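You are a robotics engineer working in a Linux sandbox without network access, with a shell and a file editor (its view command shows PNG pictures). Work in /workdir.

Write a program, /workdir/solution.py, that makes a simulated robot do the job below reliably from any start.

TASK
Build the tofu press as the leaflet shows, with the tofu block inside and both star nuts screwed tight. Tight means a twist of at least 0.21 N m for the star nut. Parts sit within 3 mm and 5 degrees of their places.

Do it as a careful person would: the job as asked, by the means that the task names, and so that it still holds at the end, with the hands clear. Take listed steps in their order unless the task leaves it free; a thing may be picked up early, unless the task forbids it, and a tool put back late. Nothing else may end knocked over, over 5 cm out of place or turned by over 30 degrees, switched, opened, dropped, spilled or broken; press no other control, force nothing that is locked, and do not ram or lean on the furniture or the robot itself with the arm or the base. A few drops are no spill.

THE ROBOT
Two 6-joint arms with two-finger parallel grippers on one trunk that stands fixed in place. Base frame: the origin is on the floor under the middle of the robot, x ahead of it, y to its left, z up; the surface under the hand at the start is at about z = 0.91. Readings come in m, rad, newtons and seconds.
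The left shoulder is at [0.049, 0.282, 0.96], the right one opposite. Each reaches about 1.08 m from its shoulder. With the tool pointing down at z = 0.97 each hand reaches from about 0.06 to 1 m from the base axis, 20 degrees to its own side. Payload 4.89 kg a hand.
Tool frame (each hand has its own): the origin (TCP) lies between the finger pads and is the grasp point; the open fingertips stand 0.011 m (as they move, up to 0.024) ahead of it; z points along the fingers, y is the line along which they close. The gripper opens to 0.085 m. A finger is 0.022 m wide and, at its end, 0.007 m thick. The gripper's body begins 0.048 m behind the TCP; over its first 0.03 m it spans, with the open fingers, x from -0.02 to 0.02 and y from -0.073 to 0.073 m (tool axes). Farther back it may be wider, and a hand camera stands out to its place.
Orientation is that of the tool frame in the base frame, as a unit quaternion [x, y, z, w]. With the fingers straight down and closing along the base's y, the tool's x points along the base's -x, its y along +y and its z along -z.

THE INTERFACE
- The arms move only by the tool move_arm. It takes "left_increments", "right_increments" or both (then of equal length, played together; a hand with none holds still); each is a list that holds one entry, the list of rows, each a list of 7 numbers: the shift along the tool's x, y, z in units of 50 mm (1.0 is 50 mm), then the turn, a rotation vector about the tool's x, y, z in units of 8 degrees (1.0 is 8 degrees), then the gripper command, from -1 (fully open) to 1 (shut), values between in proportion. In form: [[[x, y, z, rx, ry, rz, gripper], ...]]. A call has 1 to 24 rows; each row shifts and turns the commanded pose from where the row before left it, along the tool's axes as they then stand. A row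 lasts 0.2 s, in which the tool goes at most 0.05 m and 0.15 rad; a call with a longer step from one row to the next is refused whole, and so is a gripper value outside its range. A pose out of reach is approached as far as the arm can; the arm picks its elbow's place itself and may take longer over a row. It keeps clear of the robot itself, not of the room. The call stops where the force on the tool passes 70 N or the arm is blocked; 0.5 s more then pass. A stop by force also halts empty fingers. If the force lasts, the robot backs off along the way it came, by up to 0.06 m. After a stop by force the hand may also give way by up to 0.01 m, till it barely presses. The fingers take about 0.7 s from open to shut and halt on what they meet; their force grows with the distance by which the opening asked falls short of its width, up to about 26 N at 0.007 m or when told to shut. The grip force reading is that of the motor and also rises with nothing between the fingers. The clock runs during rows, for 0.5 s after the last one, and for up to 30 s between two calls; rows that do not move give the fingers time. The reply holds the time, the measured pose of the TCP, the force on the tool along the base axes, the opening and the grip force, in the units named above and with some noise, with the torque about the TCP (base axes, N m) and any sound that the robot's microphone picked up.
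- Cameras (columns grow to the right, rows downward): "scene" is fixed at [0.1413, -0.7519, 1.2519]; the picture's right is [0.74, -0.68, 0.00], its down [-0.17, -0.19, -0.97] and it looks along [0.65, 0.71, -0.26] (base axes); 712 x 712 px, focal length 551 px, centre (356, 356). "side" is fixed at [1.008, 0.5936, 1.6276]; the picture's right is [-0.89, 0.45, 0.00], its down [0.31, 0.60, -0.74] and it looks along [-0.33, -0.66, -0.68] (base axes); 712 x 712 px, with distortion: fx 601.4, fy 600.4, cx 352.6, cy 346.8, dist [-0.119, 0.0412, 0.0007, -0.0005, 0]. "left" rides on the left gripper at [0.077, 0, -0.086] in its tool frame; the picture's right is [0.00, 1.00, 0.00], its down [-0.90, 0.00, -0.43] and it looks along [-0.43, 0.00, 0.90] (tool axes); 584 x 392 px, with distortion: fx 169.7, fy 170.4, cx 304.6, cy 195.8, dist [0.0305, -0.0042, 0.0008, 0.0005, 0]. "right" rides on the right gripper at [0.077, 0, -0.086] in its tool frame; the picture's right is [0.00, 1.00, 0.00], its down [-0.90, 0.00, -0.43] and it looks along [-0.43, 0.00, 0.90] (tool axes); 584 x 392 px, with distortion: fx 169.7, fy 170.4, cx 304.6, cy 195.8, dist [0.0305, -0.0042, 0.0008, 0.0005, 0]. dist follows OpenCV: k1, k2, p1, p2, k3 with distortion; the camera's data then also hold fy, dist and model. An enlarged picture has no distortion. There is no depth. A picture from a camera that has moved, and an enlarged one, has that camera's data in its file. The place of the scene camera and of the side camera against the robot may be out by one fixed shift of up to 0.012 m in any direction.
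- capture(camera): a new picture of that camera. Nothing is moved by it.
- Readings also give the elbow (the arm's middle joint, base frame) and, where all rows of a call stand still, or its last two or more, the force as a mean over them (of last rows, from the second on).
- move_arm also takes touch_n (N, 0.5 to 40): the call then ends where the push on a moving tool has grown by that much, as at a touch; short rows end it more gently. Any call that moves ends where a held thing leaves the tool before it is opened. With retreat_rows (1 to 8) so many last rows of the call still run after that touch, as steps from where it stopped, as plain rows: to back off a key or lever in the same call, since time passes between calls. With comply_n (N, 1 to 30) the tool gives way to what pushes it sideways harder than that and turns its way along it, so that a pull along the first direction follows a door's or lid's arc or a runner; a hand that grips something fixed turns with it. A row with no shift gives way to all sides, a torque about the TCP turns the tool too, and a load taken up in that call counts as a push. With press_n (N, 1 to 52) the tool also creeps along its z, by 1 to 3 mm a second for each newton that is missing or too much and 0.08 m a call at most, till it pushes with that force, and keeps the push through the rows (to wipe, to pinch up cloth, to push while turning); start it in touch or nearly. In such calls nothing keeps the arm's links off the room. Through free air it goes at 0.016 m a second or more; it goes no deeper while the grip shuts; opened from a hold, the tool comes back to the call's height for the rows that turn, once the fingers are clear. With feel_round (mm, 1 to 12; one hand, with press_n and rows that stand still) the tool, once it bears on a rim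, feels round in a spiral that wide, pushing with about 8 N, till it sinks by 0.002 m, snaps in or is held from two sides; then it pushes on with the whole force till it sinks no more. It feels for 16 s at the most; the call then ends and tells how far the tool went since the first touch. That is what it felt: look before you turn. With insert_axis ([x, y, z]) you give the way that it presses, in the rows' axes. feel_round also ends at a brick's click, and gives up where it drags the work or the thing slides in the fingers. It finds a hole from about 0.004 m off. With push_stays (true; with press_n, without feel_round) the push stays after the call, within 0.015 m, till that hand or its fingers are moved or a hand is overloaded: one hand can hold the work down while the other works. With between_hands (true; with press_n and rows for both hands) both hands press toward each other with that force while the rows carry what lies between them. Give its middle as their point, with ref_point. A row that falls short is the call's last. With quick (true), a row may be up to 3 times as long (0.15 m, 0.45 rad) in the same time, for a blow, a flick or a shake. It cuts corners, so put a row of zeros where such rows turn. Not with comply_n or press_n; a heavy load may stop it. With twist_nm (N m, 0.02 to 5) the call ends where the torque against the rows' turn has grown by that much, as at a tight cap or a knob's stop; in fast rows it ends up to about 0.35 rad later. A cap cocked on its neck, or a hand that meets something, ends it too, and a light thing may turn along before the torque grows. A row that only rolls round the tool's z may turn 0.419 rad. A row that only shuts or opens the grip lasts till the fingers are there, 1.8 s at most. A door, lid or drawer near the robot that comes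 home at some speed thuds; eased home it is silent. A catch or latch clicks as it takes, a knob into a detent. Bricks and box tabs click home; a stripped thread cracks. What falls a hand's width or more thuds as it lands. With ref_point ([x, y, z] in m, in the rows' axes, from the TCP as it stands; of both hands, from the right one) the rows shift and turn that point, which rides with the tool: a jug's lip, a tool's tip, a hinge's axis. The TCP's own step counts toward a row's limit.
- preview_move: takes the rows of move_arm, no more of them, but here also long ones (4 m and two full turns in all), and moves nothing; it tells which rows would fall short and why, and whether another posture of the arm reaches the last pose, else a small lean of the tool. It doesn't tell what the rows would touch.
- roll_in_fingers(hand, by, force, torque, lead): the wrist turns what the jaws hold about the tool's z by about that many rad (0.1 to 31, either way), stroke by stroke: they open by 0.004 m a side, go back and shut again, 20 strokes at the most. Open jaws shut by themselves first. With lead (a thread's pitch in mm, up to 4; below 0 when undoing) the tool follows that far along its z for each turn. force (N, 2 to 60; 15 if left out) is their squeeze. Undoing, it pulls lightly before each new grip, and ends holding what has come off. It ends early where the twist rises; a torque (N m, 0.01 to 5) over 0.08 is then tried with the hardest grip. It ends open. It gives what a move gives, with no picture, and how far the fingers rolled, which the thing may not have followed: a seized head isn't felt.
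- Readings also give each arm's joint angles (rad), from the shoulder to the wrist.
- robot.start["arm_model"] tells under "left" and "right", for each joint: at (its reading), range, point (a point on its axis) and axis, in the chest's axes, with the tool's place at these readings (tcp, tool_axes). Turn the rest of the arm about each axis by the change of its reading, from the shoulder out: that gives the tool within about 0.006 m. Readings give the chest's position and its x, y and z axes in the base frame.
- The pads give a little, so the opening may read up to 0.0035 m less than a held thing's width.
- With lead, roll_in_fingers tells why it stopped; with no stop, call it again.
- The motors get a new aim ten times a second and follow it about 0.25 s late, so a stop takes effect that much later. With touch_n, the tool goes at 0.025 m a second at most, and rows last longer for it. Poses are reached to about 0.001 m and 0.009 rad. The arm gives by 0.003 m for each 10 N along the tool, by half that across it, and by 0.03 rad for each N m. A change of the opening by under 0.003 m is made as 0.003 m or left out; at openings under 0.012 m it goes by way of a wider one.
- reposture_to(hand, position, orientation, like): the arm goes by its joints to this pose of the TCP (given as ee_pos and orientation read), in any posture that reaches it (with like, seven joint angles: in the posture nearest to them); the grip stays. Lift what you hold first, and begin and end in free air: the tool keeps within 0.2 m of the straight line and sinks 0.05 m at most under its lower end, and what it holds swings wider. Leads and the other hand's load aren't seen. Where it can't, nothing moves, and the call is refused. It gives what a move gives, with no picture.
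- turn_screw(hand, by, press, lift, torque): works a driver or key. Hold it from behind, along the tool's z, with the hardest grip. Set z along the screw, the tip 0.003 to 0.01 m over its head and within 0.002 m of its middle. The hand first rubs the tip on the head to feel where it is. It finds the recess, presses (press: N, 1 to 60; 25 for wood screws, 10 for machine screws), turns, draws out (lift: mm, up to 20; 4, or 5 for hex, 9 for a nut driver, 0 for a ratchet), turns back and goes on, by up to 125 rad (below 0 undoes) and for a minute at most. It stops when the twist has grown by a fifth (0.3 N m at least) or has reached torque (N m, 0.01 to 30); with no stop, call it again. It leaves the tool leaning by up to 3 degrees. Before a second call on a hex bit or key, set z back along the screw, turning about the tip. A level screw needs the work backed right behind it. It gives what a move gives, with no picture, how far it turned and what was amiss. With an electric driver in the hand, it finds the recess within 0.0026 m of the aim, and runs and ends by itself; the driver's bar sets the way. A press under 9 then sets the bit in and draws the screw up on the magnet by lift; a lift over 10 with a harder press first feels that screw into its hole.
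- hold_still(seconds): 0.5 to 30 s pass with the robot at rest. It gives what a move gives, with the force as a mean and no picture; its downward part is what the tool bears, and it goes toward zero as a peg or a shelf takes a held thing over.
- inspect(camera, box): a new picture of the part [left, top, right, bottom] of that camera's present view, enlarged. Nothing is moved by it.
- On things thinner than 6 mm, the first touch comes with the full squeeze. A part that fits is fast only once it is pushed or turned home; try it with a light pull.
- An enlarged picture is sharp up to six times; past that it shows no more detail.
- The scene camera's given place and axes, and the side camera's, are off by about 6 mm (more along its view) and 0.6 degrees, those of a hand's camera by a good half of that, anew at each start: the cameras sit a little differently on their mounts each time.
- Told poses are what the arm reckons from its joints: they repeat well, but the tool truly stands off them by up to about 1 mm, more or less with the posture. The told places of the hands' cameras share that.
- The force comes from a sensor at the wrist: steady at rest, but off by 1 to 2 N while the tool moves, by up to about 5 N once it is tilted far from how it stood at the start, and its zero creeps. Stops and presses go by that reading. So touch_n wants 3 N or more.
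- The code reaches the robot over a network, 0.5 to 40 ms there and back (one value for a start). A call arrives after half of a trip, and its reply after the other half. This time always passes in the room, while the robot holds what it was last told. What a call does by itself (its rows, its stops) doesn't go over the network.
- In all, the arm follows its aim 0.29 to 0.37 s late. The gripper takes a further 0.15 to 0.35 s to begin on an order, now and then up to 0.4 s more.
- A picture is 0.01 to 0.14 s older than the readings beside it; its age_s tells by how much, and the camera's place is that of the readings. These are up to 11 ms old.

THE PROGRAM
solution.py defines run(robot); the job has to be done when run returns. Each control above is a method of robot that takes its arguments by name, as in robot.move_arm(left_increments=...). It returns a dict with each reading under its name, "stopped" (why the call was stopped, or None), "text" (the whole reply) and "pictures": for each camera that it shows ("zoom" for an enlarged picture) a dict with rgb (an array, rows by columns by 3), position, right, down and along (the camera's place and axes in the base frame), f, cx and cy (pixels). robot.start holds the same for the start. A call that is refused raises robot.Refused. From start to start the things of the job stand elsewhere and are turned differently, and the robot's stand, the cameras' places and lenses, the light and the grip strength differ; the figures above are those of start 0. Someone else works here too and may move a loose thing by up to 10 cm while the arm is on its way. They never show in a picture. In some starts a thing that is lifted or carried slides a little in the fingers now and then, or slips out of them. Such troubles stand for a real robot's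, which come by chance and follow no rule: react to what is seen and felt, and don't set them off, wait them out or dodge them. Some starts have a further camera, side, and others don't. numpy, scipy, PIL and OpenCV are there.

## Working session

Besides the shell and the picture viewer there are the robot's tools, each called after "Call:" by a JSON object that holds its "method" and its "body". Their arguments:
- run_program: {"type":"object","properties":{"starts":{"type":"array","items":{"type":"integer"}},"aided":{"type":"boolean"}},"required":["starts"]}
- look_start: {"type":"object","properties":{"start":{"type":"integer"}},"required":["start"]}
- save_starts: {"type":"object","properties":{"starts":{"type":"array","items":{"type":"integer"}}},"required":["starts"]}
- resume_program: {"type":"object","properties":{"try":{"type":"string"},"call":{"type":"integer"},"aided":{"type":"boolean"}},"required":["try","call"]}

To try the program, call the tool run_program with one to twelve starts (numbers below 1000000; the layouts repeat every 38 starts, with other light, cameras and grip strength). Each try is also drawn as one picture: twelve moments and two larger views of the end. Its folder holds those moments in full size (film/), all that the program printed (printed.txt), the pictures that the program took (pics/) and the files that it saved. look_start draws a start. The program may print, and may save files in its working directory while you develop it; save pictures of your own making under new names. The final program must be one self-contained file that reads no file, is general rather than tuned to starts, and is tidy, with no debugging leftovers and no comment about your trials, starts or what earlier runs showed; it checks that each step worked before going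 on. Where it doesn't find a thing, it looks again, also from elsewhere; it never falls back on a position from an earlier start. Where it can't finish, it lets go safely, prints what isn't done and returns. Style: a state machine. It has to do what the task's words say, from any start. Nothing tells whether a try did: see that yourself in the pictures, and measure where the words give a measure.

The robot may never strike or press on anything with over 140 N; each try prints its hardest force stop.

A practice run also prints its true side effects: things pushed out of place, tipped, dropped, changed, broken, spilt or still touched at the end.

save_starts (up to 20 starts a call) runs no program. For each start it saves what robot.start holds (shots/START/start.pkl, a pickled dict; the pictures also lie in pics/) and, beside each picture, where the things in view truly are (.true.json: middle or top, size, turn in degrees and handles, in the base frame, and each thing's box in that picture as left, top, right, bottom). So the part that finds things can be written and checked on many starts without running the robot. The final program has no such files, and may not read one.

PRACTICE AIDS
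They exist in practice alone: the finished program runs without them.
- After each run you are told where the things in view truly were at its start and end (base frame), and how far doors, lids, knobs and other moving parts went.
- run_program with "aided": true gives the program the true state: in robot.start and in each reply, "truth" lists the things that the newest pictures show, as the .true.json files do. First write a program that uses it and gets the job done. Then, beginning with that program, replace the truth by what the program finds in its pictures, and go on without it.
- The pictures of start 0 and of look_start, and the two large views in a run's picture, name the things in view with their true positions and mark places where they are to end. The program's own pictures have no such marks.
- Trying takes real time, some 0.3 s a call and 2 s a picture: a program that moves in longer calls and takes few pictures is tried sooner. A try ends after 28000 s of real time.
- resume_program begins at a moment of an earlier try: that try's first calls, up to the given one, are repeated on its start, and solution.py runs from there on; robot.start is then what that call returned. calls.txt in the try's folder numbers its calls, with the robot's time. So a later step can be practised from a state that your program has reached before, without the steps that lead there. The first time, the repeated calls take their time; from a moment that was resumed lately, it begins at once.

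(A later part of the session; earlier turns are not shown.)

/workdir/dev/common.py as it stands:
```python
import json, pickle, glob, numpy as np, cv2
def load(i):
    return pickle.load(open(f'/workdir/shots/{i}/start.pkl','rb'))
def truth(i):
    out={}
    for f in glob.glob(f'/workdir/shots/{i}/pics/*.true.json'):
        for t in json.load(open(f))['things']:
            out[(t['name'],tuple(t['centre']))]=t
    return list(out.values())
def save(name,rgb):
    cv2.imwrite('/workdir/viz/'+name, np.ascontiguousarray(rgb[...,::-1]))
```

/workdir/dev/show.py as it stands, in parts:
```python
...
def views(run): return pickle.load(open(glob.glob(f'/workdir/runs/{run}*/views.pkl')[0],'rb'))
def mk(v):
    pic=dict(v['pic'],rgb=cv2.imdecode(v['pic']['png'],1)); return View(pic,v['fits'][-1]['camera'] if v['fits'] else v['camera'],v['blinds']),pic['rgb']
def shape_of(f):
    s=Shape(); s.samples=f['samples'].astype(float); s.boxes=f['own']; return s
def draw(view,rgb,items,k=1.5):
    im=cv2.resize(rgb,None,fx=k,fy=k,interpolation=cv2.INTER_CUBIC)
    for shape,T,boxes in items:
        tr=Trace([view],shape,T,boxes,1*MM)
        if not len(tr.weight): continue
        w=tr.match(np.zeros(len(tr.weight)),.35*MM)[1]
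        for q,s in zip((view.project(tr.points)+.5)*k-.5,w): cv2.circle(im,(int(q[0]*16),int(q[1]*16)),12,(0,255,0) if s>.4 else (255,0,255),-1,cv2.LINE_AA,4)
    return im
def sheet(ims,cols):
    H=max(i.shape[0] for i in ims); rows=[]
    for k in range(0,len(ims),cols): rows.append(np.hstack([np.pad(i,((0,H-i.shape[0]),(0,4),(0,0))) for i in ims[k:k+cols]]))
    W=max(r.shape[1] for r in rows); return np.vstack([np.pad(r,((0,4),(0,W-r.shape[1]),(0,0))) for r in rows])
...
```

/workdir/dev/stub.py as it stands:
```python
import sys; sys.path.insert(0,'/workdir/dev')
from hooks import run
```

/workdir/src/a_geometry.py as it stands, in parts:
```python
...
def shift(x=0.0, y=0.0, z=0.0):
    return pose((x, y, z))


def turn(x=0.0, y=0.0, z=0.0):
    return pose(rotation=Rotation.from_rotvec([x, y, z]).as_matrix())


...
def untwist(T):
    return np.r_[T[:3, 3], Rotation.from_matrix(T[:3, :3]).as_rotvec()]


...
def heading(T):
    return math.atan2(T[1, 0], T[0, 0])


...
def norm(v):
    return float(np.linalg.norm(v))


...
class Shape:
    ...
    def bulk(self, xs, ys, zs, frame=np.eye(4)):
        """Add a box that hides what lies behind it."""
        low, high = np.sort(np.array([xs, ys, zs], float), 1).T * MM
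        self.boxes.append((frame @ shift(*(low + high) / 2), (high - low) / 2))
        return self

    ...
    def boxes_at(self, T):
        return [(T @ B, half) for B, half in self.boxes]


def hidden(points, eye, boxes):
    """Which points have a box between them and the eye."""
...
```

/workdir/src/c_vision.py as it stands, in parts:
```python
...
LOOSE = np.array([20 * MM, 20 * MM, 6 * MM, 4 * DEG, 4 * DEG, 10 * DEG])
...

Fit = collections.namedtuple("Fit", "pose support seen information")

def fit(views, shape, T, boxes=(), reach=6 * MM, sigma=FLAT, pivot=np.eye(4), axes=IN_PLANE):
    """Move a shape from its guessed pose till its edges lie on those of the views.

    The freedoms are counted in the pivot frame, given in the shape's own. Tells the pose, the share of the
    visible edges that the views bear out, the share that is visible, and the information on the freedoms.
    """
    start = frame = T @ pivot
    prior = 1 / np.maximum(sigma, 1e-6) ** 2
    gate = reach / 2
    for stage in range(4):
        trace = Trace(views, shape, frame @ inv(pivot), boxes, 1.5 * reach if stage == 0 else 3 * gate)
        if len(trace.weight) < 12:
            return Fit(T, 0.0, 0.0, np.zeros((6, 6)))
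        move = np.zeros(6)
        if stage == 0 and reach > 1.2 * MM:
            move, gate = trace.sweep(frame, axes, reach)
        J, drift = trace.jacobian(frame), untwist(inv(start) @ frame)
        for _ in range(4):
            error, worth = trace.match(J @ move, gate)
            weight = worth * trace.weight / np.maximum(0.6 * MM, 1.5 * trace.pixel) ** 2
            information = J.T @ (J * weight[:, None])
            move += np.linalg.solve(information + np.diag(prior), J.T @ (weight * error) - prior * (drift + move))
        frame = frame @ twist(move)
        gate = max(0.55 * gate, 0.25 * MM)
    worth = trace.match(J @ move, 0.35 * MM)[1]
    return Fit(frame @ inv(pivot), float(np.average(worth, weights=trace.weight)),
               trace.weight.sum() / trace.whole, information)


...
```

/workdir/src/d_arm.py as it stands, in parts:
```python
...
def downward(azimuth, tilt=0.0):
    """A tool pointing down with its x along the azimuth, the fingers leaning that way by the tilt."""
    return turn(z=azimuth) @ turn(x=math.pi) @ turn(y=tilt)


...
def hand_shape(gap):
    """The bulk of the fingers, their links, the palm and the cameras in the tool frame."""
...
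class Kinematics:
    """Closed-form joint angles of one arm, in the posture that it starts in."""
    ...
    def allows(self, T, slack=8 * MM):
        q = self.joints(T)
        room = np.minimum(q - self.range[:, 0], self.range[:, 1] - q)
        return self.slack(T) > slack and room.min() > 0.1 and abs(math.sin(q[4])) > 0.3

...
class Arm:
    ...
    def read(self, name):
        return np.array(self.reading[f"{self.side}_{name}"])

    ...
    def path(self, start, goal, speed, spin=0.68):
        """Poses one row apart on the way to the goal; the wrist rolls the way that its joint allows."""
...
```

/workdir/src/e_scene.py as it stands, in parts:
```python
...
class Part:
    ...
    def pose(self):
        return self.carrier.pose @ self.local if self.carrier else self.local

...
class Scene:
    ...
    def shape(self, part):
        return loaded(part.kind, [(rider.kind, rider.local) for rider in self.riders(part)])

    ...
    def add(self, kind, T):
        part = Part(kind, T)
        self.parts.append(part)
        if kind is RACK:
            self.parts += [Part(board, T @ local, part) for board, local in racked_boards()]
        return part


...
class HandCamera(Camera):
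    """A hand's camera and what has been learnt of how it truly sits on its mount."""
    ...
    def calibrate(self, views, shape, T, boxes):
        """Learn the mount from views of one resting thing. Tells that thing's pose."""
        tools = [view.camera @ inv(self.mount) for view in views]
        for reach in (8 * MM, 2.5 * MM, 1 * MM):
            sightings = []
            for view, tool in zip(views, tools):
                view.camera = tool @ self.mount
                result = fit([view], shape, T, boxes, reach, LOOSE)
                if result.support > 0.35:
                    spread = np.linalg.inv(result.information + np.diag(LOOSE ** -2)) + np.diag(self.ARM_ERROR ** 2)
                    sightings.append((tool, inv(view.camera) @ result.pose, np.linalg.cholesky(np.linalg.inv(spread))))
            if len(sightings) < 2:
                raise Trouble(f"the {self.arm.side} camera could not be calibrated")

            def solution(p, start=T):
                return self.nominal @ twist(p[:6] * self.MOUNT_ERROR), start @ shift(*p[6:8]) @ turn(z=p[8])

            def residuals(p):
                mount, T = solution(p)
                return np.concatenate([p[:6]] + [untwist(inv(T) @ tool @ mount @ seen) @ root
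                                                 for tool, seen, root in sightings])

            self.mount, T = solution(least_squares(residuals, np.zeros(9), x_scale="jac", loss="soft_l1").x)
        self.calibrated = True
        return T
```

```bash
cd /workdir; grep -n "calibrate\|mount" runs/026_start13/log.txt | head -30; grep -n "calibrate\|mount" runs/026_start12/log.txt | head -12; grep -n "plan\|PRINT\|pull" runs/026_start20/log.txt | head -40; grep -n "plan\|PRINT\|pull" runs/026_start13/log.txt | head
```

```text
16:[13]      v2 calibrate base r8 sup 0.38 seen 1.00 d [-1.38 -6.32 -3.1  -0.47  1.1  -0.35] 
17:[13]      v3 calibrate base r8 sup 0.69 seen 1.00 d [ 3.81  0.55 -8.58  0.13  0.05 -0.2 ] 
18:[13]      v4 calibrate base r8 sup 0.69 seen 1.00 d [12.26 -3.13 -9.03  0.17 -0.66 -0.2 ] 
19:[13]      v2 calibrate base r2 sup 0.48 seen 1.00 d [-2.61 -1.06 -0.25  0.22 -0.27  0.1 ] 
20:[13]      v3 calibrate base r2 sup 0.70 seen 1.00 d [ 0.03 -0.67 -0.25 -0.04  0.04 -0.01] 
21:[13]      v4 calibrate base r2 sup 0.71 seen 1.00 d [ 2.04  0.06 -0.94  0.11  0.11 -0.04] 
22:[13]      v2 calibrate base r1 sup 0.50 seen 1.00 d [ 1.67  0.01 -0.35 -0.47 -0.03  0.08] 
23:[13]      v3 calibrate base r1 sup 0.70 seen 1.00 d [ 0.03 -0.4   0.21  0.06  0.07 -0.01] 
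24:[13]      v4 calibrate base r1 sup 0.71 seen 1.00 d [ 0.41  0.15 -0.41  0.06  0.02 -0.04] 
25:[13]    mount left [ 3.89  2.62 -9.02  0.31 -0.44  1.22] base [0.7122, 0.0851] 42.51123332363658
17:[13]      v2 calibrate base r8 sup 0.46 seen 1.00 d [ 0.42 -0.6   2.76  0.07 -0.08  0.36] 
18:[13]      v3 calibrate base r8 sup 0.50 seen 1.00 d [ 3.06 -3.21  2.55  0.46  0.67  0.16] 
19:[13]      v4 calibrate base r8 sup 0.50 seen 1.00 d [ 5.09  1.21  2.32  0.05 -0.25  0.26] 
20:[13]      v2 calibrate base r2 sup 0.46 seen 1.00 d [-0.91  0.14 -0.09 -0.33 -0.27  0.12] 
21:[13]      v3 calibrate base r2 sup 0.49 seen 1.00 d [-0.57 -0.4   0.26  0.29  0.47 -0.02] 
22:[13]      v4 calibrate base r2 sup 0.50 seen 1.00 d [ 1.17  0.16 -0.02  0.01 -0.09 -0.01] 
23:[13]      v2 calibrate base r1 sup 0.46 seen 1.00 d [ 0.16  0.19 -0.14 -0.19 -0.44  0.12] 
24:[13]      v3 calibrate base r1 sup 0.49 seen 1.00 d [ 0.18 -0.43  0.32  0.04 -0.14  0.03] 
25:[13]      v4 calibrate base r1 sup 0.50 seen 1.00 d [ 1.14  0.05 -0.13 -0.13  0.11 -0.03] 
26:[13]    mount left [-2.11 -0.07  2.63  0.35 -0.19  0.82] base [0.711, 0.0826] 43.117637503556885
16:[5]    plan long board left cost 15.5 tool [ 3.08 -0.   51.3 ] tilt 38 seat [ 0. 34. 14.]
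17:[5]    pull rack [-13.04  -7.41   0.  ] -12.0
36:[25]    plan long board left cost 2.7 tool [12.25 -0.   53.21] tilt 30 seat [ 0. 34. 14.]
44:[42]    plan long board left cost 0.4 tool [ 8.38 -0.   55.02] tilt 20 seat [ 0. 34. 14.]
52:[60]    plan short board left cost 4.2 tool [14.75 -0.   57.21] tilt 30 seat [50.4  0.  20. ]
60:[78]    plan short board left cost 4.2 tool [14.75 -0.   57.21] tilt 30 seat [50.4  0.  20. ]
64:[81] PRINT fetch: the short board is not where it was
67:[83]    plan drain grid left cost 4.8 tool [ 0.    0.   23.71] tilt 0 seat [ 0.  0. 20.]
106:[105]    plan tofu left cost 0.9 tool [ 0.   0.  41.8] tilt 0 seat [ 0.  0. 29.]
145:[126]    plan lid left cost 1.3 tool [ 0.    0.   39.26] tilt 0 seat [ 0.  0. 62.]
184:[149]    plan bar left cost 2.3 tool [-4.17  0.   27.17] tilt 10 seat [ 0.  0. 94.]
191:[167]    pull base [-13.72   6.06   0.  ] 0.0
199:[176]    pull base [-13.74   6.02   0.  ] 0.0
207:[185]    pull base [-13.75   6.     0.  ] 0.0
215:[194]    pull base [-13.76   5.97   0.  ] 0.0
223:[203]    pull base [ -8.26 -12.52   0.  ] 0.0
231:[212]    plan star nut left cost 2.8 tool [ 0.    0.   32.77] tilt 0 seat [ 86.   0. 108.]
238:[229]    plan star nut left cost 2.7 tool [-0.    0.   32.77] tilt 0 seat [ 86.   0. 108.]
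14:[5]    plan long board left cost 3.9 tool [ 8.38 -0.   55.02] tilt 20 seat [ 0. 34. 14.]
61:[36]    plan long board left cost 0.2 tool [ 8.38 -0.   55.02] tilt 20 seat [  0. -34.  14.]
97:[58]    plan short board left cost 4.1 tool [14.75 -0.   57.21] tilt 30 seat [50.4  0.  20. ]
105:[77]    plan short board left cost 4.2 tool [14.75 -0.   57.21] tilt 30 seat [50.4  0.  20. ]
112:[96] PRINT plan: no way to take the drain grid
115:[98]    plan tofu left cost 1.9 tool [ 0.   0.  41.8] tilt 0 seat [ 0.  0. 29.]
122:[116]    plan lid left cost 2.7 tool [ 0.    0.   39.26] tilt 0 seat [ 0.  0. 62.]
129:[134]    plan bar left cost 0.0 tool [ 0.    0.   27.53] tilt 0 seat [ 0.  0. 94.]
152:[157] PRINT insert: the press is not where it was
155:[159]    plan star nut left cost 4.0 tool [-0.   -0.   32.77] tilt 0 seat [ 86.   0. 108.]
```

```bash
cd /workdir; cat > dev/tc.py <<'E'
"""Offline test of the hand camera calibration with perturbed first guesses."""
import sys,glob,types; sys.path[:0]=['/workdir/src','/workdir/dev']
from show import *
import e_scene
from e_scene import *
rng=np.random.default_rng(0); seen=set()
for f in sorted(glob.glob('/workdir/runs/0[2-9]*/views.pkl')):
    run=f.split('/')[-2]; k=run.split('start')[1]
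    if k in seen or int(run[:3])<24: continue
    V=[v for v in pickle.load(open(f,'rb')) if v['fits'] and v['fits'][0]['caller']=='calibrate'][:3]
    if not V: continue
    seen.add(k); f0=V[0]['fits'][0]; out=[]
    for trial in range(4):
        vs=[]
        for v in V:
            view,_=mk(v); view.camera=v['camera']; vs.append(view)
        cam=HandCamera.__new__(HandCamera); cam.arm=types.SimpleNamespace(side='x')
        R=np.array([[0,1,0],[-.9,0,-.43],[-.43,0,.9]]).T
        cam.nominal=cam.mount=pose([.077,0,-.086],Rotation.from_matrix(R).as_matrix())
        T=f0['T']@(shift(*rng.normal(0,4*MM,2))@turn(z=rng.normal(0,1*DEG)) if trial else np.eye(4))
        try:
            T=cam.calibrate(vs,shape_of(f0),T,f0['boxes']); m=untwist(inv(cam.nominal)@cam.mount)/U
            sup=[fit([v],shape_of(f0),T,f0['boxes'],MM,LOOSE).support for v in vs]
            out.append((m,sup))
        except Trouble as e: out.append((np.full(6,np.nan),[0,0,0]))
    M=np.array([o[0] for o in out])
    print(run,M[0],'spread',np.ptp(M,axis=0)[:3].max().round(2),np.ptp(M,axis=0)[3:].max().round(2),np.round(out[0][1],2),np.round(np.min([o[1] for o in out],0),2))
E
python3 dev/tc.py
```

```text
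024_start22 [ 1.32 -1.07 -0.61 -0.27  0.14  0.44] spread 0.01 0.0 [0.69 0.71 0.7 ] [0.69 0.7  0.7 ]
024_start25 [ 2.94  0.79 -0.28 -0.11  0.07 -0.01] spread 0.01 0.0 [0.79 0.77 0.77] [0.79 0.77 0.77]
024_start28 [-4.23 -1.94  0.54  0.21  0.15  0.16] spread 0.01 0.0 [0.76 0.73 0.71] [0.76 0.73 0.71]
024_start31 [2.12 2.9  0.93 0.27 0.41 0.33] spread 0.01 0.0 [0.76 0.74 0.73] [0.76 0.74 0.73]
024_start33 [ 1.78  3.54 -0.35  0.01 -0.06  0.11] spread 0.01 0.0 [0.69 0.69 0.71] [0.69 0.69 0.71]
024_start9 [ 1.37 -0.25  2.99 -0.09 -0.13 -0.25] spread 0.02 0.01 [0.71 0.76 0.68] [0.71 0.75 0.68]
026_start10 [ 2.49  0.67  0.33 -0.41 -0.01  0.05] spread nan nan [0.77 0.75 0.75] [0. 0. 0.]
026_start11 [0.48 4.43 7.22 0.07 0.04 0.07] spread 3.37 0.09 [0.72 0.74 0.72] [0.47 0.74 0.15]
026_start12 [-2.19  0.01  2.66  0.36 -0.19  0.87] spread 3.54 1.2 [0.46 0.49 0.5 ] [0.46 0.46 0.44]
026_start13 [ 4.95  2.86 -8.84  0.29 -0.88  2.12] spread 4.63 2.22 [0.71 0.7  0.71] [0.1  0.69 0.45]
026_start16 [ 2.37  1.06  2.91  0.01 -0.07  0.32] spread 0.01 0.0 [0.7  0.7  0.69] [0.7  0.7  0.69]
026_start17 [ 0.83 -4.31  7.57  0.24  0.01 -0.16] spread 0.01 0.0 [0.72 0.74 0.69] [0.72 0.74 0.69]
026_start20 [ 0.07 -1.07  4.84 -0.24  0.05 -0.2 ] spread 0.01 0.0 [0.83 0.81 0.81] [0.83 0.81 0.81]
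026_start26 [ 3.84 -1.3  -2.71  0.06  0.09  0.13] spread 0.01 0.0 [0.65 0.67 0.66] [0.65 0.67 0.66]
```

```bash
cd /workdir; python3 - <<'E'
import sys,glob; sys.path[:0]=['/workdir/src','/workdir/dev']
from show import *
for run in ['026_start12','026_start13','026_start11','026_start16','024_start22']:
    V=views(run)
    print(run,[(v['n'],v['pic'].get('age_s')) for v in V[:12]])
print(V[0]['pic'].keys())
E
sed -n 1,22p runs/026_start13/calls.txt | cut -c1-220
```

```text
026_start12 [(0, 0.081), (1, 0.109), (2, 0.102), (3, 0.11), (4, 0.081), (5, 0.104), (6, 0.106), (7, 0.087), (8, 0.095), (9, 0.112), (10, 0.08), (11, 0.113)]
026_start13 [(0, 0.071), (1, 0.082), (2, 0.076), (3, 0.084), (4, 0.076), (5, 0.092), (6, 0.094), (7, 0.094), (8, 0.082), (9, 0.069), (10, 0.085), (11, 0.086)]
026_start11 [(0, 0.047), (1, 0.027), (2, 0.047), (3, 0.033), (4, 0.031), (5, 0.047), (6, 0.026), (7, 0.026), (8, 0.049), (9, 0.026), (10, 0.054), (11, 0.055)]
026_start16 [(0, 0.025), (1, 0.054), (2, 0.055), (3, 0.049), (4, 0.045), (5, 0.036), (6, 0.043), (7, 0.042), (8, 0.027), (9, 0.058), (10, 0.047), (11, 0.037)]
024_start22 [(0, 0.027), (1, 0.016), (2, 0.045), (3, 0.036), (4, 0.045), (5, 0.014), (6, 0.021), (7, 0.042), (8, 0.038), (9, 0.043), (10, 0.038), (11, 0.017)]
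dict_keys(['position', 'right', 'down', 'along', 'f', 'cx', 'cy', 'age_s', 'png'])
1 3.6 s move_arm
2 5.9 s move_arm
3 5.9 s inspect
4 14.7 s move_arm
5 14.7 s inspect
6 21.9 s move_arm
7 27.2 s move_arm
8 27.2 s inspect
9 31.8 s move_arm
10 31.8 s inspect
11 37.3 s move_arm
12 39.8 s move_arm
13 39.9 s inspect
14 47.7 s move_arm
15 51.2 s move_arm
16 51.3 s inspect
17 52.4 s move_arm
18 54.9 s move_arm
19 56.4 s move_arm
20 58.1 s move_arm
21 59.7 s move_arm
22 64.2 s move_arm
```

```bash
cd /workdir; cat > solution.py <<'E'
import time, numpy as np, cv2
from scipy.spatial.transform import Rotation
def run(robot):
    print(robot.start['time_s'], robot.start['left_ee_pos'], robot.start['left_orientation'])
    P=[]
    for w in (0,0.15,0.15,0.3,0.6):
        time.sleep(w)
        r=robot.inspect(camera='left',box=[200,100,400,240]); P.append(r['pictures']['zoom'])
    g=lambda p:cv2.cvtColor(np.asarray(p['rgb']),cv2.COLOR_RGB2GRAY).astype(np.float32)
    R=lambda p:Rotation.from_matrix(np.stack([p['right'],p['down'],p['along']],1))
    for p in P:
        W=cv2.findTransformECC(g(P[-1]),g(p),np.eye(2,3,dtype=np.float32),cv2.MOTION_EUCLIDEAN)[1]
        c=np.array(g(p).shape[::-1])/2
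        print(p['age_s'],'told',np.round((np.array(p['position'])-P[-1]['position'])*1000,2),np.round(np.degrees((R(P[-1]).inv()*R(p)).as_rotvec()),2),'image rot',round(float(np.degrees(np.arcsin(W[1,0]))),2),'shift deg',np.round(np.degrees((W[:,:2]@c+W[:,2]-c)/p['f']),2))
    r=robot.hold_still(seconds=0.5); print(r['time_s'],r['left_ee_pos'],r['left_orientation'])
E
```

```text
(no output)
```

Call:
{"method": "resume_program", "body": {"try": "026_start13", "call": 7, "aided": true}}

```text
start 13: the program ran to its end; ended at 30 s after 6 calls; force stops 0; side effects: none; picture: runs/030_start13/film.png
truly, at the start (base frame, m): press base middle [0.713, 0.085, 0.967], turned -136.0 degrees; long mould board middle [0.913, 0.264, 0.943], turned -148.0 degrees; short mould board middle [0.867, 0.339, 0.94], turned -148.0 degrees; long mould board middle [0.936, 0.227, 0.943], turned -148.0 degrees; short mould board middle [0.89, 0.302, 0.94], turned -148.0 degrees; drain grid middle [0.549, -0.112, 0.914], turned -43.0 degrees; tofu block middle [0.534, 0.011, 0.931], turned -135.0 degrees; pressing lid middle [0.629, -0.071, 0.926], turned -135.0 degrees; press bar middle [0.664, 0.19, 0.917], turned -136.0 degrees; star nut middle [0.508, -0.177, 0.921], turned -87.0 degrees; star nut middle [0.428, -0.116, 0.921], turned 131.0 degrees; tofu dish middle [0.534, 0.011, 0.915], turned -135.0 degrees
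truly, at the end (base frame, m): press base middle [0.713, 0.085, 0.967], turned -136.0 degrees; long mould board middle [0.913, 0.264, 0.943], turned -148.0 degrees; short mould board middle [0.867, 0.339, 0.94], turned -148.0 degrees; long mould board middle [0.936, 0.227, 0.943], turned -148.0 degrees; short mould board middle [0.89, 0.302, 0.94], turned -148.0 degrees; drain grid middle [0.549, -0.112, 0.914], turned -43.0 degrees; tofu block middle [0.534, 0.011, 0.931], turned -135.0 degrees; pressing lid middle [0.629, -0.071, 0.926], turned -135.0 degrees; press bar middle [0.664, 0.19, 0.917], turned -136.0 degrees; star nut middle [0.508, -0.177, 0.921], turned -87.0 degrees; star nut middle [0.428, -0.116, 0.921], turned 131.0 degrees; measuring jug middle [0.87, -0.092, 0.982], turned -105.0 degrees; kitchen scale tare button middle [0.919, 0.079, 0.929], slid to -0.0 (shut 0.0, open 0.002); tofu dish middle [0.534, 0.011, 0.915], turned -135.0 degrees; kitchen scale middle [1.018, 0.057, 0.919], turned -135.0 degrees; board rack middle [0.901, 0.283, 0.916], turned -148.0 degrees
truly, parts that move: kitchen scale tare button slides from 0 (shut) to 2 (open) mm: -0 at the start, -0 to -0 on the way, -0 at the end
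27.2 [0.7503, 0.0576, 1.1304] [0.237, 0.969, -0.016, 0.064]
0.089 told [-0.1 -0.2  0.1] [ 0.03 -0.    0.01] image rot 0.03 shift deg [0.05 0.01]
0.08 told [ 0.  -0.1  0. ] [ 0.02 -0.01  0.  ] image rot 0.02 shift deg [0.02 0.01]
0.07 told [0. 0. 0.] [-0.   -0.   -0.01] image rot 0.01 shift deg [ 0.01 -0.  ]
0.068 told [0. 0. 0.] [-0. -0. -0.] image rot 0.0 shift deg [ 0.   -0.01]
0.077 told [0. 0. 0.] [0. 0. 0.] image rot 0.0 shift deg [-0.  0.]
29.8 [0.7504, 0.0578, 1.1303] [0.237, 0.969, -0.016, 0.064]
```

```bash
cd /workdir; cp dev/stub.py solution.py; python3 - <<'E'
import sys,glob,types; sys.path[:0]=['/workdir/src','/workdir/dev']
from show import *
from e_scene import *
for run in ['026_start13','026_start12','026_start16']:
    V=[v for v in views(run) if v['fits'] and v['fits'][0]['caller']=='calibrate'][:3]; f0=V[0]['fits'][0]
    vs=[]
    for v in V:
        view,_=mk(v); view.camera=v['camera']; vs.append(view)
    cam=HandCamera.__new__(HandCamera); cam.arm=types.SimpleNamespace(side='x')
    R=np.array([[0,1,0],[-.9,0,-.43],[-.43,0,.9]]).T
    cam.nominal=cam.mount=pose([.077,0,-.086],Rotation.from_matrix(R).as_matrix())
    tools=[v.camera@inv(cam.mount) for v in vs]; T=f0['T']
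    for rep in range(3):
        T=cam.calibrate(vs,shape_of(f0),T,f0['boxes']); print(run,untwist(inv(cam.nominal)@cam.mount)/U,T[:2,3]*1000,heading(T)/DEG)
        for v,tool in zip(vs,tools):
            v.camera=tool@cam.mount
            r=fit([v],shape_of(f0),T,f0['boxes'],8*MM,LOOSE)
            if rep==2: print('   ',round(r.support,2),untwist(inv(T)@r.pose)/U)
    if run=='026_start13': save('m.png',sheet([draw(v,mk(w)[1],[(shape_of(f0),T,f0['boxes'])],1) for v,w in zip(vs,V)],3))
E
```

```text
026_start13 [ 4.95  2.86 -8.84  0.29 -0.88  2.12] [711.98  84.76] 41.49874558129144
026_start13 [ 2.75  1.71 -9.37  0.24  0.12 -0.1 ] [712.68  85.72] 43.924426026253975
026_start13 [ 2.75  1.71 -9.37  0.24  0.12 -0.1 ] [712.68  85.72] 43.92419385894407
    0.72 [ 0.04  0.15 -0.06  0.   -0.02  0.04]
    0.69 [-0.15  0.    0.31  0.07  0.04 -0.  ]
    0.71 [ 0.08 -0.1  -0.3   0.02  0.05 -0.04]
026_start12 [-2.19  0.01  2.66  0.36 -0.19  0.87] [711.06  82.65] 43.066885928061495
026_start12 [-1.78 -0.84  2.37  0.16 -0.09  0.03] [716.69  88.01] 43.85629454110092
026_start12 [-1.78 -0.84  2.37  0.16 -0.09  0.03] [716.69  88.01] 43.85644271590135
    0.77 [-0.06 -0.1   0.2  -0.06 -0.17  0.06]
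    0.72 [ 0.13 -0.04 -0.12 -0.   -0.17  0.03]
    0.71 [-0.03  0.08 -0.05 -0.07 -0.01 -0.07]
026_start16 [ 2.37  1.06  2.91  0.01 -0.07  0.32] [669.05 -11.7 ] 46.38789684193627
026_start16 [ 2.37  1.07  2.91  0.01 -0.07  0.32] [669.05 -11.7 ] 46.38633310758333
026_start16 [ 2.37  1.06  2.91  0.01 -0.07  0.32] [669.05 -11.7 ] 46.38904539963003
    0.7 [-0.19  0.07 -0.02  0.11 -0.01  0.01]
    0.7 [ 0.05 -0.08 -0.19  0.11  0.1   0.01]
    0.69 [ 0.11  0.16  0.29  0.18 -0.03 -0.03]
```

View /workdir/viz/m.png

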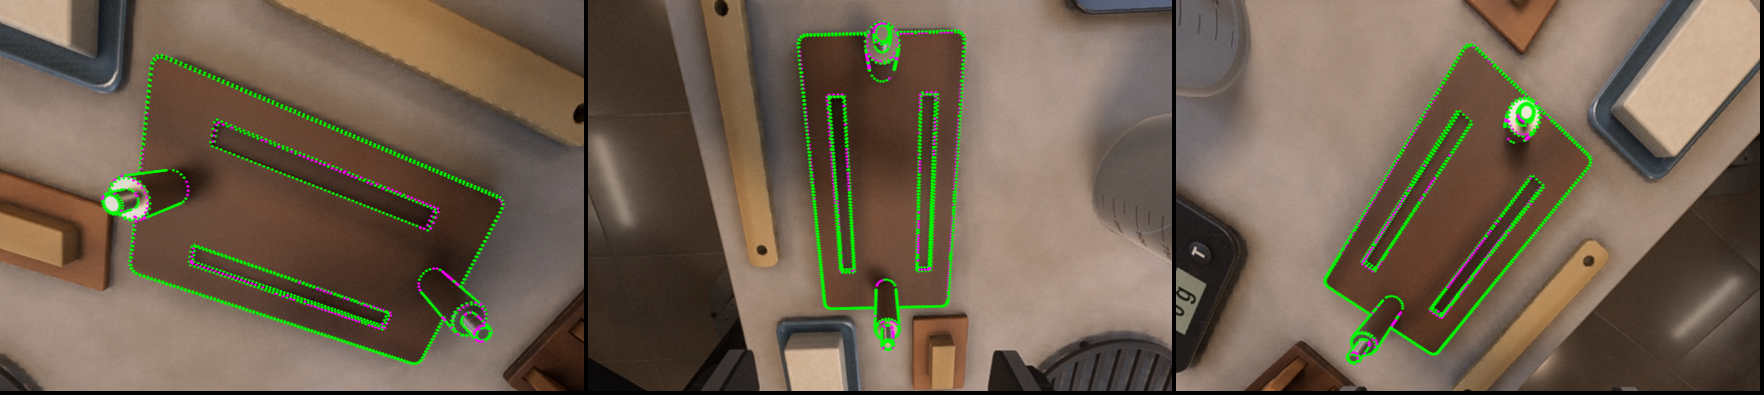

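```bash
cd /workdir; sed -i 's/for reach in (8 \* MM, 2.5 \* MM, 1 \* MM):/for reach in (22 * MM, 12 * MM, 6 * MM, 2 * MM, 1 * MM):/' src/e_scene.py; sed -i 's/rng.normal(0,4\*MM,2)/rng.normal(0,5*MM,2)/; s/range(4)/range(6)/' dev/tc.py; time python3 dev/tc.py
```

```text
024_start22 [ 1.33 -1.06 -0.6  -0.26  0.13  0.44] spread 0.02 0.01 [0.69 0.71 0.7 ] [0.69 0.7  0.7 ]
024_start25 [ 2.93  0.79 -0.28 -0.11  0.07 -0.01] spread 0.01 0.0 [0.79 0.77 0.77] [0.78 0.77 0.77]
024_start28 [-4.23 -1.95  0.54  0.21  0.15  0.16] spread 0.01 0.0 [0.76 0.73 0.71] [0.76 0.73 0.71]
024_start31 [2.11 2.9  0.94 0.27 0.41 0.33] spread 0.0 0.0 [0.76 0.74 0.73] [0.76 0.74 0.73]
024_start33 [ 1.78  3.55 -0.34  0.01 -0.06  0.11] spread 0.02 0.0 [0.69 0.69 0.71] [0.69 0.69 0.71]
024_start9 [ 1.36 -0.24  2.99 -0.09 -0.13 -0.25] spread 0.03 0.01 [0.71 0.75 0.68] [0.71 0.75 0.68]
026_start10 [ 2.5   0.66  0.33 -0.42 -0.01  0.05] spread 0.01 0.0 [0.77 0.75 0.75] [0.77 0.75 0.75]
026_start11 [0.48 4.42 7.21 0.07 0.04 0.07] spread 0.01 0.0 [0.72 0.74 0.72] [0.72 0.74 0.72]
026_start12 [-1.79 -0.84  2.37  0.16 -0.09  0.03] spread 0.01 0.0 [0.77 0.72 0.71] [0.77 0.72 0.71]
026_start13 [ 2.75  1.71 -9.37  0.24  0.12 -0.1 ] spread 0.01 0.0 [0.72 0.69 0.71] [0.72 0.69 0.71]
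026_start16 [ 2.37  1.06  2.91  0.01 -0.07  0.32] spread 0.02 0.0 [0.7  0.7  0.69] [0.7  0.7  0.69]
026_start17 [ 0.82 -4.31  7.57  0.24  0.01 -0.16] spread 0.01 0.0 [0.72 0.74 0.69] [0.72 0.74 0.69]
026_start20 [ 0.06 -1.06  4.83 -0.24  0.05 -0.2 ] spread 0.02 0.0 [0.83 0.81 0.81] [0.83 0.81 0.81]
026_start26 [ 3.86 -1.29 -2.72  0.06  0.09  0.13] spread 0.02 0.01 [0.65 0.67 0.66] [0.65 0.67 0.66]
real	3m21.033s
user	4m54.653s
sys	0m5.159s
```

```bash
cd /workdir; python3 - <<'E'
import sys,glob,types; sys.path[:0]=['/workdir/src','/workdir/dev']
from common import *
from d_arm import *
np.set_printoptions(suppress=True,precision=2,linewidth=200)
for i in range(38):
    s=load(i); eye=np.array(s['pictures']['scene']['position']); b=[t for t in truth(i) if t['name']=='press base'][0]; c=np.array(b['centre'])
    pts=c+np.array(list(itertools.product((-.1,0,.1),(-.1,0,.1),(-.04,.12))))
    row=[]
    for side in('right','left'):
        k=Kinematics(s['arm_model'][side],np.array(s['chest position'])); sh=k.point[0]
        for d in((.31,.34,.29),(.31,.34,.41),(.42,.25,.38)):
            T=shift(*(sh+[d[0],math.copysign(d[1],sh[1]),d[2]]))@downward(math.pi)
            boxes=hand_shape(.085).bulk((-130,130),(-130,130),(-400,-230)).boxes_at(T)
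            row.append(hidden(pts,eye,boxes).mean() if k.allows(T) else -1)
    if max(row)>0 or min(row)<0: print(i,eye,c,np.array(row))
E
```

```text
(no output)
```

```bash
cd /workdir; grep -n "align" runs/026_start20/log.txt | head -8; python3 - <<'E'
import sys; sys.path[:0]=['/workdir/src','/workdir/dev']
from show import *
V=[v for v in views('026_start20') if v['fits'] and v['fits'][0]['caller']=='align']
print(V[0]['camera'][:3,3])
ims=[cv2.resize(mk(v)[1],(356,356)) for v in V[:2]]+[cv2.resize(cv2.imread('/workdir/shots/20/pics/000_scene.png')[...,::-1],(356,356))]
save('m.png',sheet(ims,3))
E
```

```text
74:[94]      v25 align base r25 sup 0.41 seen 1.00 d [ 2.58  2.98 -3.03  0.68 -0.   -0.16] 
75:[94]      v25 align base r3 sup 0.41 seen 1.00 d [-2.82  0.85  0.83  0.02 -0.   -0.03] 
83:[98]      v27 align base r25 sup 0.42 seen 0.92 d [ 1.79  3.04 -2.68  0.67 -0.03 -0.13] 
84:[98]      v27 align base r3 sup 0.43 seen 0.92 d [-1.86  0.54  0.5  -0.02 -0.01 -0.01] 
91:[101]      v29 align base r25 sup 0.42 seen 0.91 d [ 2.11  2.96 -2.96  0.67 -0.04 -0.13] 
92:[101]      v29 align base r3 sup 0.42 seen 0.91 d [-1.7   0.49  0.48 -0.01 -0.01 -0.02] 
100:[105]      v31 align base r25 sup 0.42 seen 0.94 d [ 2.62  2.88 -3.03  0.63  0.03 -0.12] 
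101:[105]      v31 align base r3 sup 0.43 seen 0.96 d [-2.43  0.73  0.74  0.03 -0.   -0.04] 
[-0.33 -0.73  1.33]
```

View /workdir/viz/m.png

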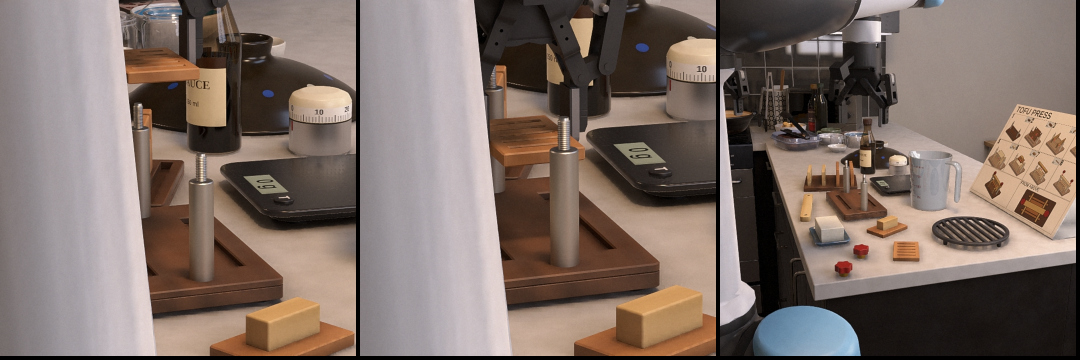

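```bash
cd /workdir; python3 - <<'E'
import sys,glob,types; sys.path[:0]=['/workdir/src','/workdir/dev']
from common import *
from d_arm import *
np.set_printoptions(suppress=True,precision=3,linewidth=200)
s=load(0)
for side in('right','left'):
    k=Kinematics(s['arm_model'][side],np.array(s['chest position'])); print(k.point-k.point[0],k.axis[1],k.offset,k.link,k.hand,s[side+'_elbow']-k.point[0], (k.point-k.point[0])@k.axis[1])
E
```

```text
[[ 0.     0.     0.   ]
 [-0.023  0.136  0.   ]
 [ 0.001  0.007  0.425]
 [ 0.384  0.072  0.476]
 [ 0.363  0.198  0.476]
 [ 0.461  0.214  0.376]] [-0.167  0.986  0.   ] 0.1340411498979369 -0.09996568998910835 0.24203761999999998 [0.001 0.007 0.425] [0.    0.138 0.007 0.007 0.134 0.134]
[[ 0.     0.     0.   ]
 [-0.011 -0.138  0.   ]
 [-0.034 -0.004  0.424]
 [ 0.351 -0.034  0.487]
 [ 0.341 -0.161  0.487]
 [ 0.441 -0.169  0.387]] [0.078 0.997 0.   ] -0.13395193827009882 0.10000242747274787 0.24210394999999998 [-0.034 -0.004  0.424] [ 0.    -0.138 -0.007 -0.007 -0.134 -0.134]
```

```bash
cd /workdir; python3 - <<'E'
import re
p='src/c_vision.py'; s=open(p).read()
s=s.replace('''Fit = collections.namedtuple("Fit", "pose support seen information")''','''Fit = collections.namedtuple("Fit", "pose support firm seen information")''')
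s=s.replace('''    The freedoms are counted in the pivot frame, given in the shape's own. Tells the pose, the share of the
    visible edges that the views bear out, the share that is visible, and the information on the freedoms.
''','''    The freedoms are counted in the pivot frame, given in the shape's own. Tells the pose, the share of the
    visible edges that the views bear out, that share for the direction of the shift that is borne out least,
    the share of the edges that is visible, and the information on the freedoms.
''')
s=s.replace("return Fit(T, 0.0, 0.0, np.zeros((6, 6)))","return Fit(T, 0.0, 0.0, 0.0, np.zeros((6, 6)))")
s=s.replace('''    return Fit(frame @ inv(pivot), float(np.average(worth, weights=trace.weight)),
               trace.weight.sum() / trace.whole, information)''','''    support = float(np.average(worth, weights=trace.weight))
    pull = trace.weight[:, None] * (trace.lever @ frame[:3, :2]) ** 2
    firm = float(((worth @ pull + support) / (pull.sum(0) + 1)).min())
    return Fit(frame @ inv(pivot), support, firm, trace.weight.sum() / trace.whole, information)''')
open(p,'w').write(s)
E
cat > dev/tf.py <<'E'
import sys,glob,collections; sys.path[:0]=['/workdir/src','/workdir/dev']
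from show import *
rng=np.random.default_rng(0); R=collections.defaultdict(lambda:([],[]))
for f in sorted(glob.glob('/workdir/runs/02[45]*/views.pkl')):
    for v in pickle.load(open(f,'rb')):
        for f0 in v['fits']:
            if f0['caller']!='locate': continue
            view,_=mk(v); sh=shape_of(f0); T=f0['result'][0]; r=fit([view],sh,T,f0['boxes'],f0['reach'])
            if r.support<.45: continue
            R[f0['name']][0].append((r.support,r.firm))
            for k in range(2):
                d=rng.uniform(15,50)*MM*rng.choice([-1,1]); w=fit([view],sh,T@(shift(x=d) if k==0 else shift(y=d/2)),f0['boxes'],f0['reach'])
                if norm((w.pose-T)[:2,3])>3*MM: R[f0['name']][1].append((w.support,w.firm))
for k,(a,b) in R.items():
    a,b=np.array(a),np.array(b); print(k,len(a),'right sup',np.percentile(a[:,0],[0,10,50]),'firm',np.percentile(a[:,1],[0,10,50]),'| wrong sup',np.percentile(b[:,0],[50,90,100]),'firm',np.percentile(b[:,1],[50,90,100]))
E
time python3 dev/tf.py
```

```text
rack 34 right sup [0.59 0.6  0.69] firm [0.57 0.58 0.69] | wrong sup [0.37 0.47 0.59] firm [0.15 0.29 0.36]
long board 18 right sup [0.7  0.7  0.73] firm [0.59 0.62 0.69] | wrong sup [0.43 0.56 0.59] firm [0.12 0.28 0.37]
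short board 16 right sup [0.58 0.59 0.65] firm [0.49 0.56 0.63] | wrong sup [0.4  0.55 0.6 ] firm [0.2  0.41 0.48]
drain grid 3 right sup [0.74 0.75 0.79] firm [0.74 0.74 0.76] | wrong sup [0.5  0.52 0.53] firm [0.47 0.5  0.5 ]
tofu 3 right sup [0.75 0.75 0.76] firm [0.73 0.73 0.75] | wrong sup [0.41 0.45 0.45] firm [0.17 0.25 0.27]
lid 2 right sup [0.71 0.71 0.74] firm [0.7  0.71 0.73] | wrong sup [0.36 0.42 0.42] firm [0.18 0.22 0.24]
bar 2 right sup [0.6  0.6  0.61] firm [0.53 0.53 0.53] | wrong sup [0.39 0.52 0.53] firm [0.1  0.19 0.19]
star nut 4 right sup [0.77 0.77 0.79] firm [0.76 0.76 0.78] | wrong sup [0.07 0.28 0.35] firm [0.07 0.2  0.25]
real	0m27.164s
user	0m46.404s
sys	0m1.415s
```

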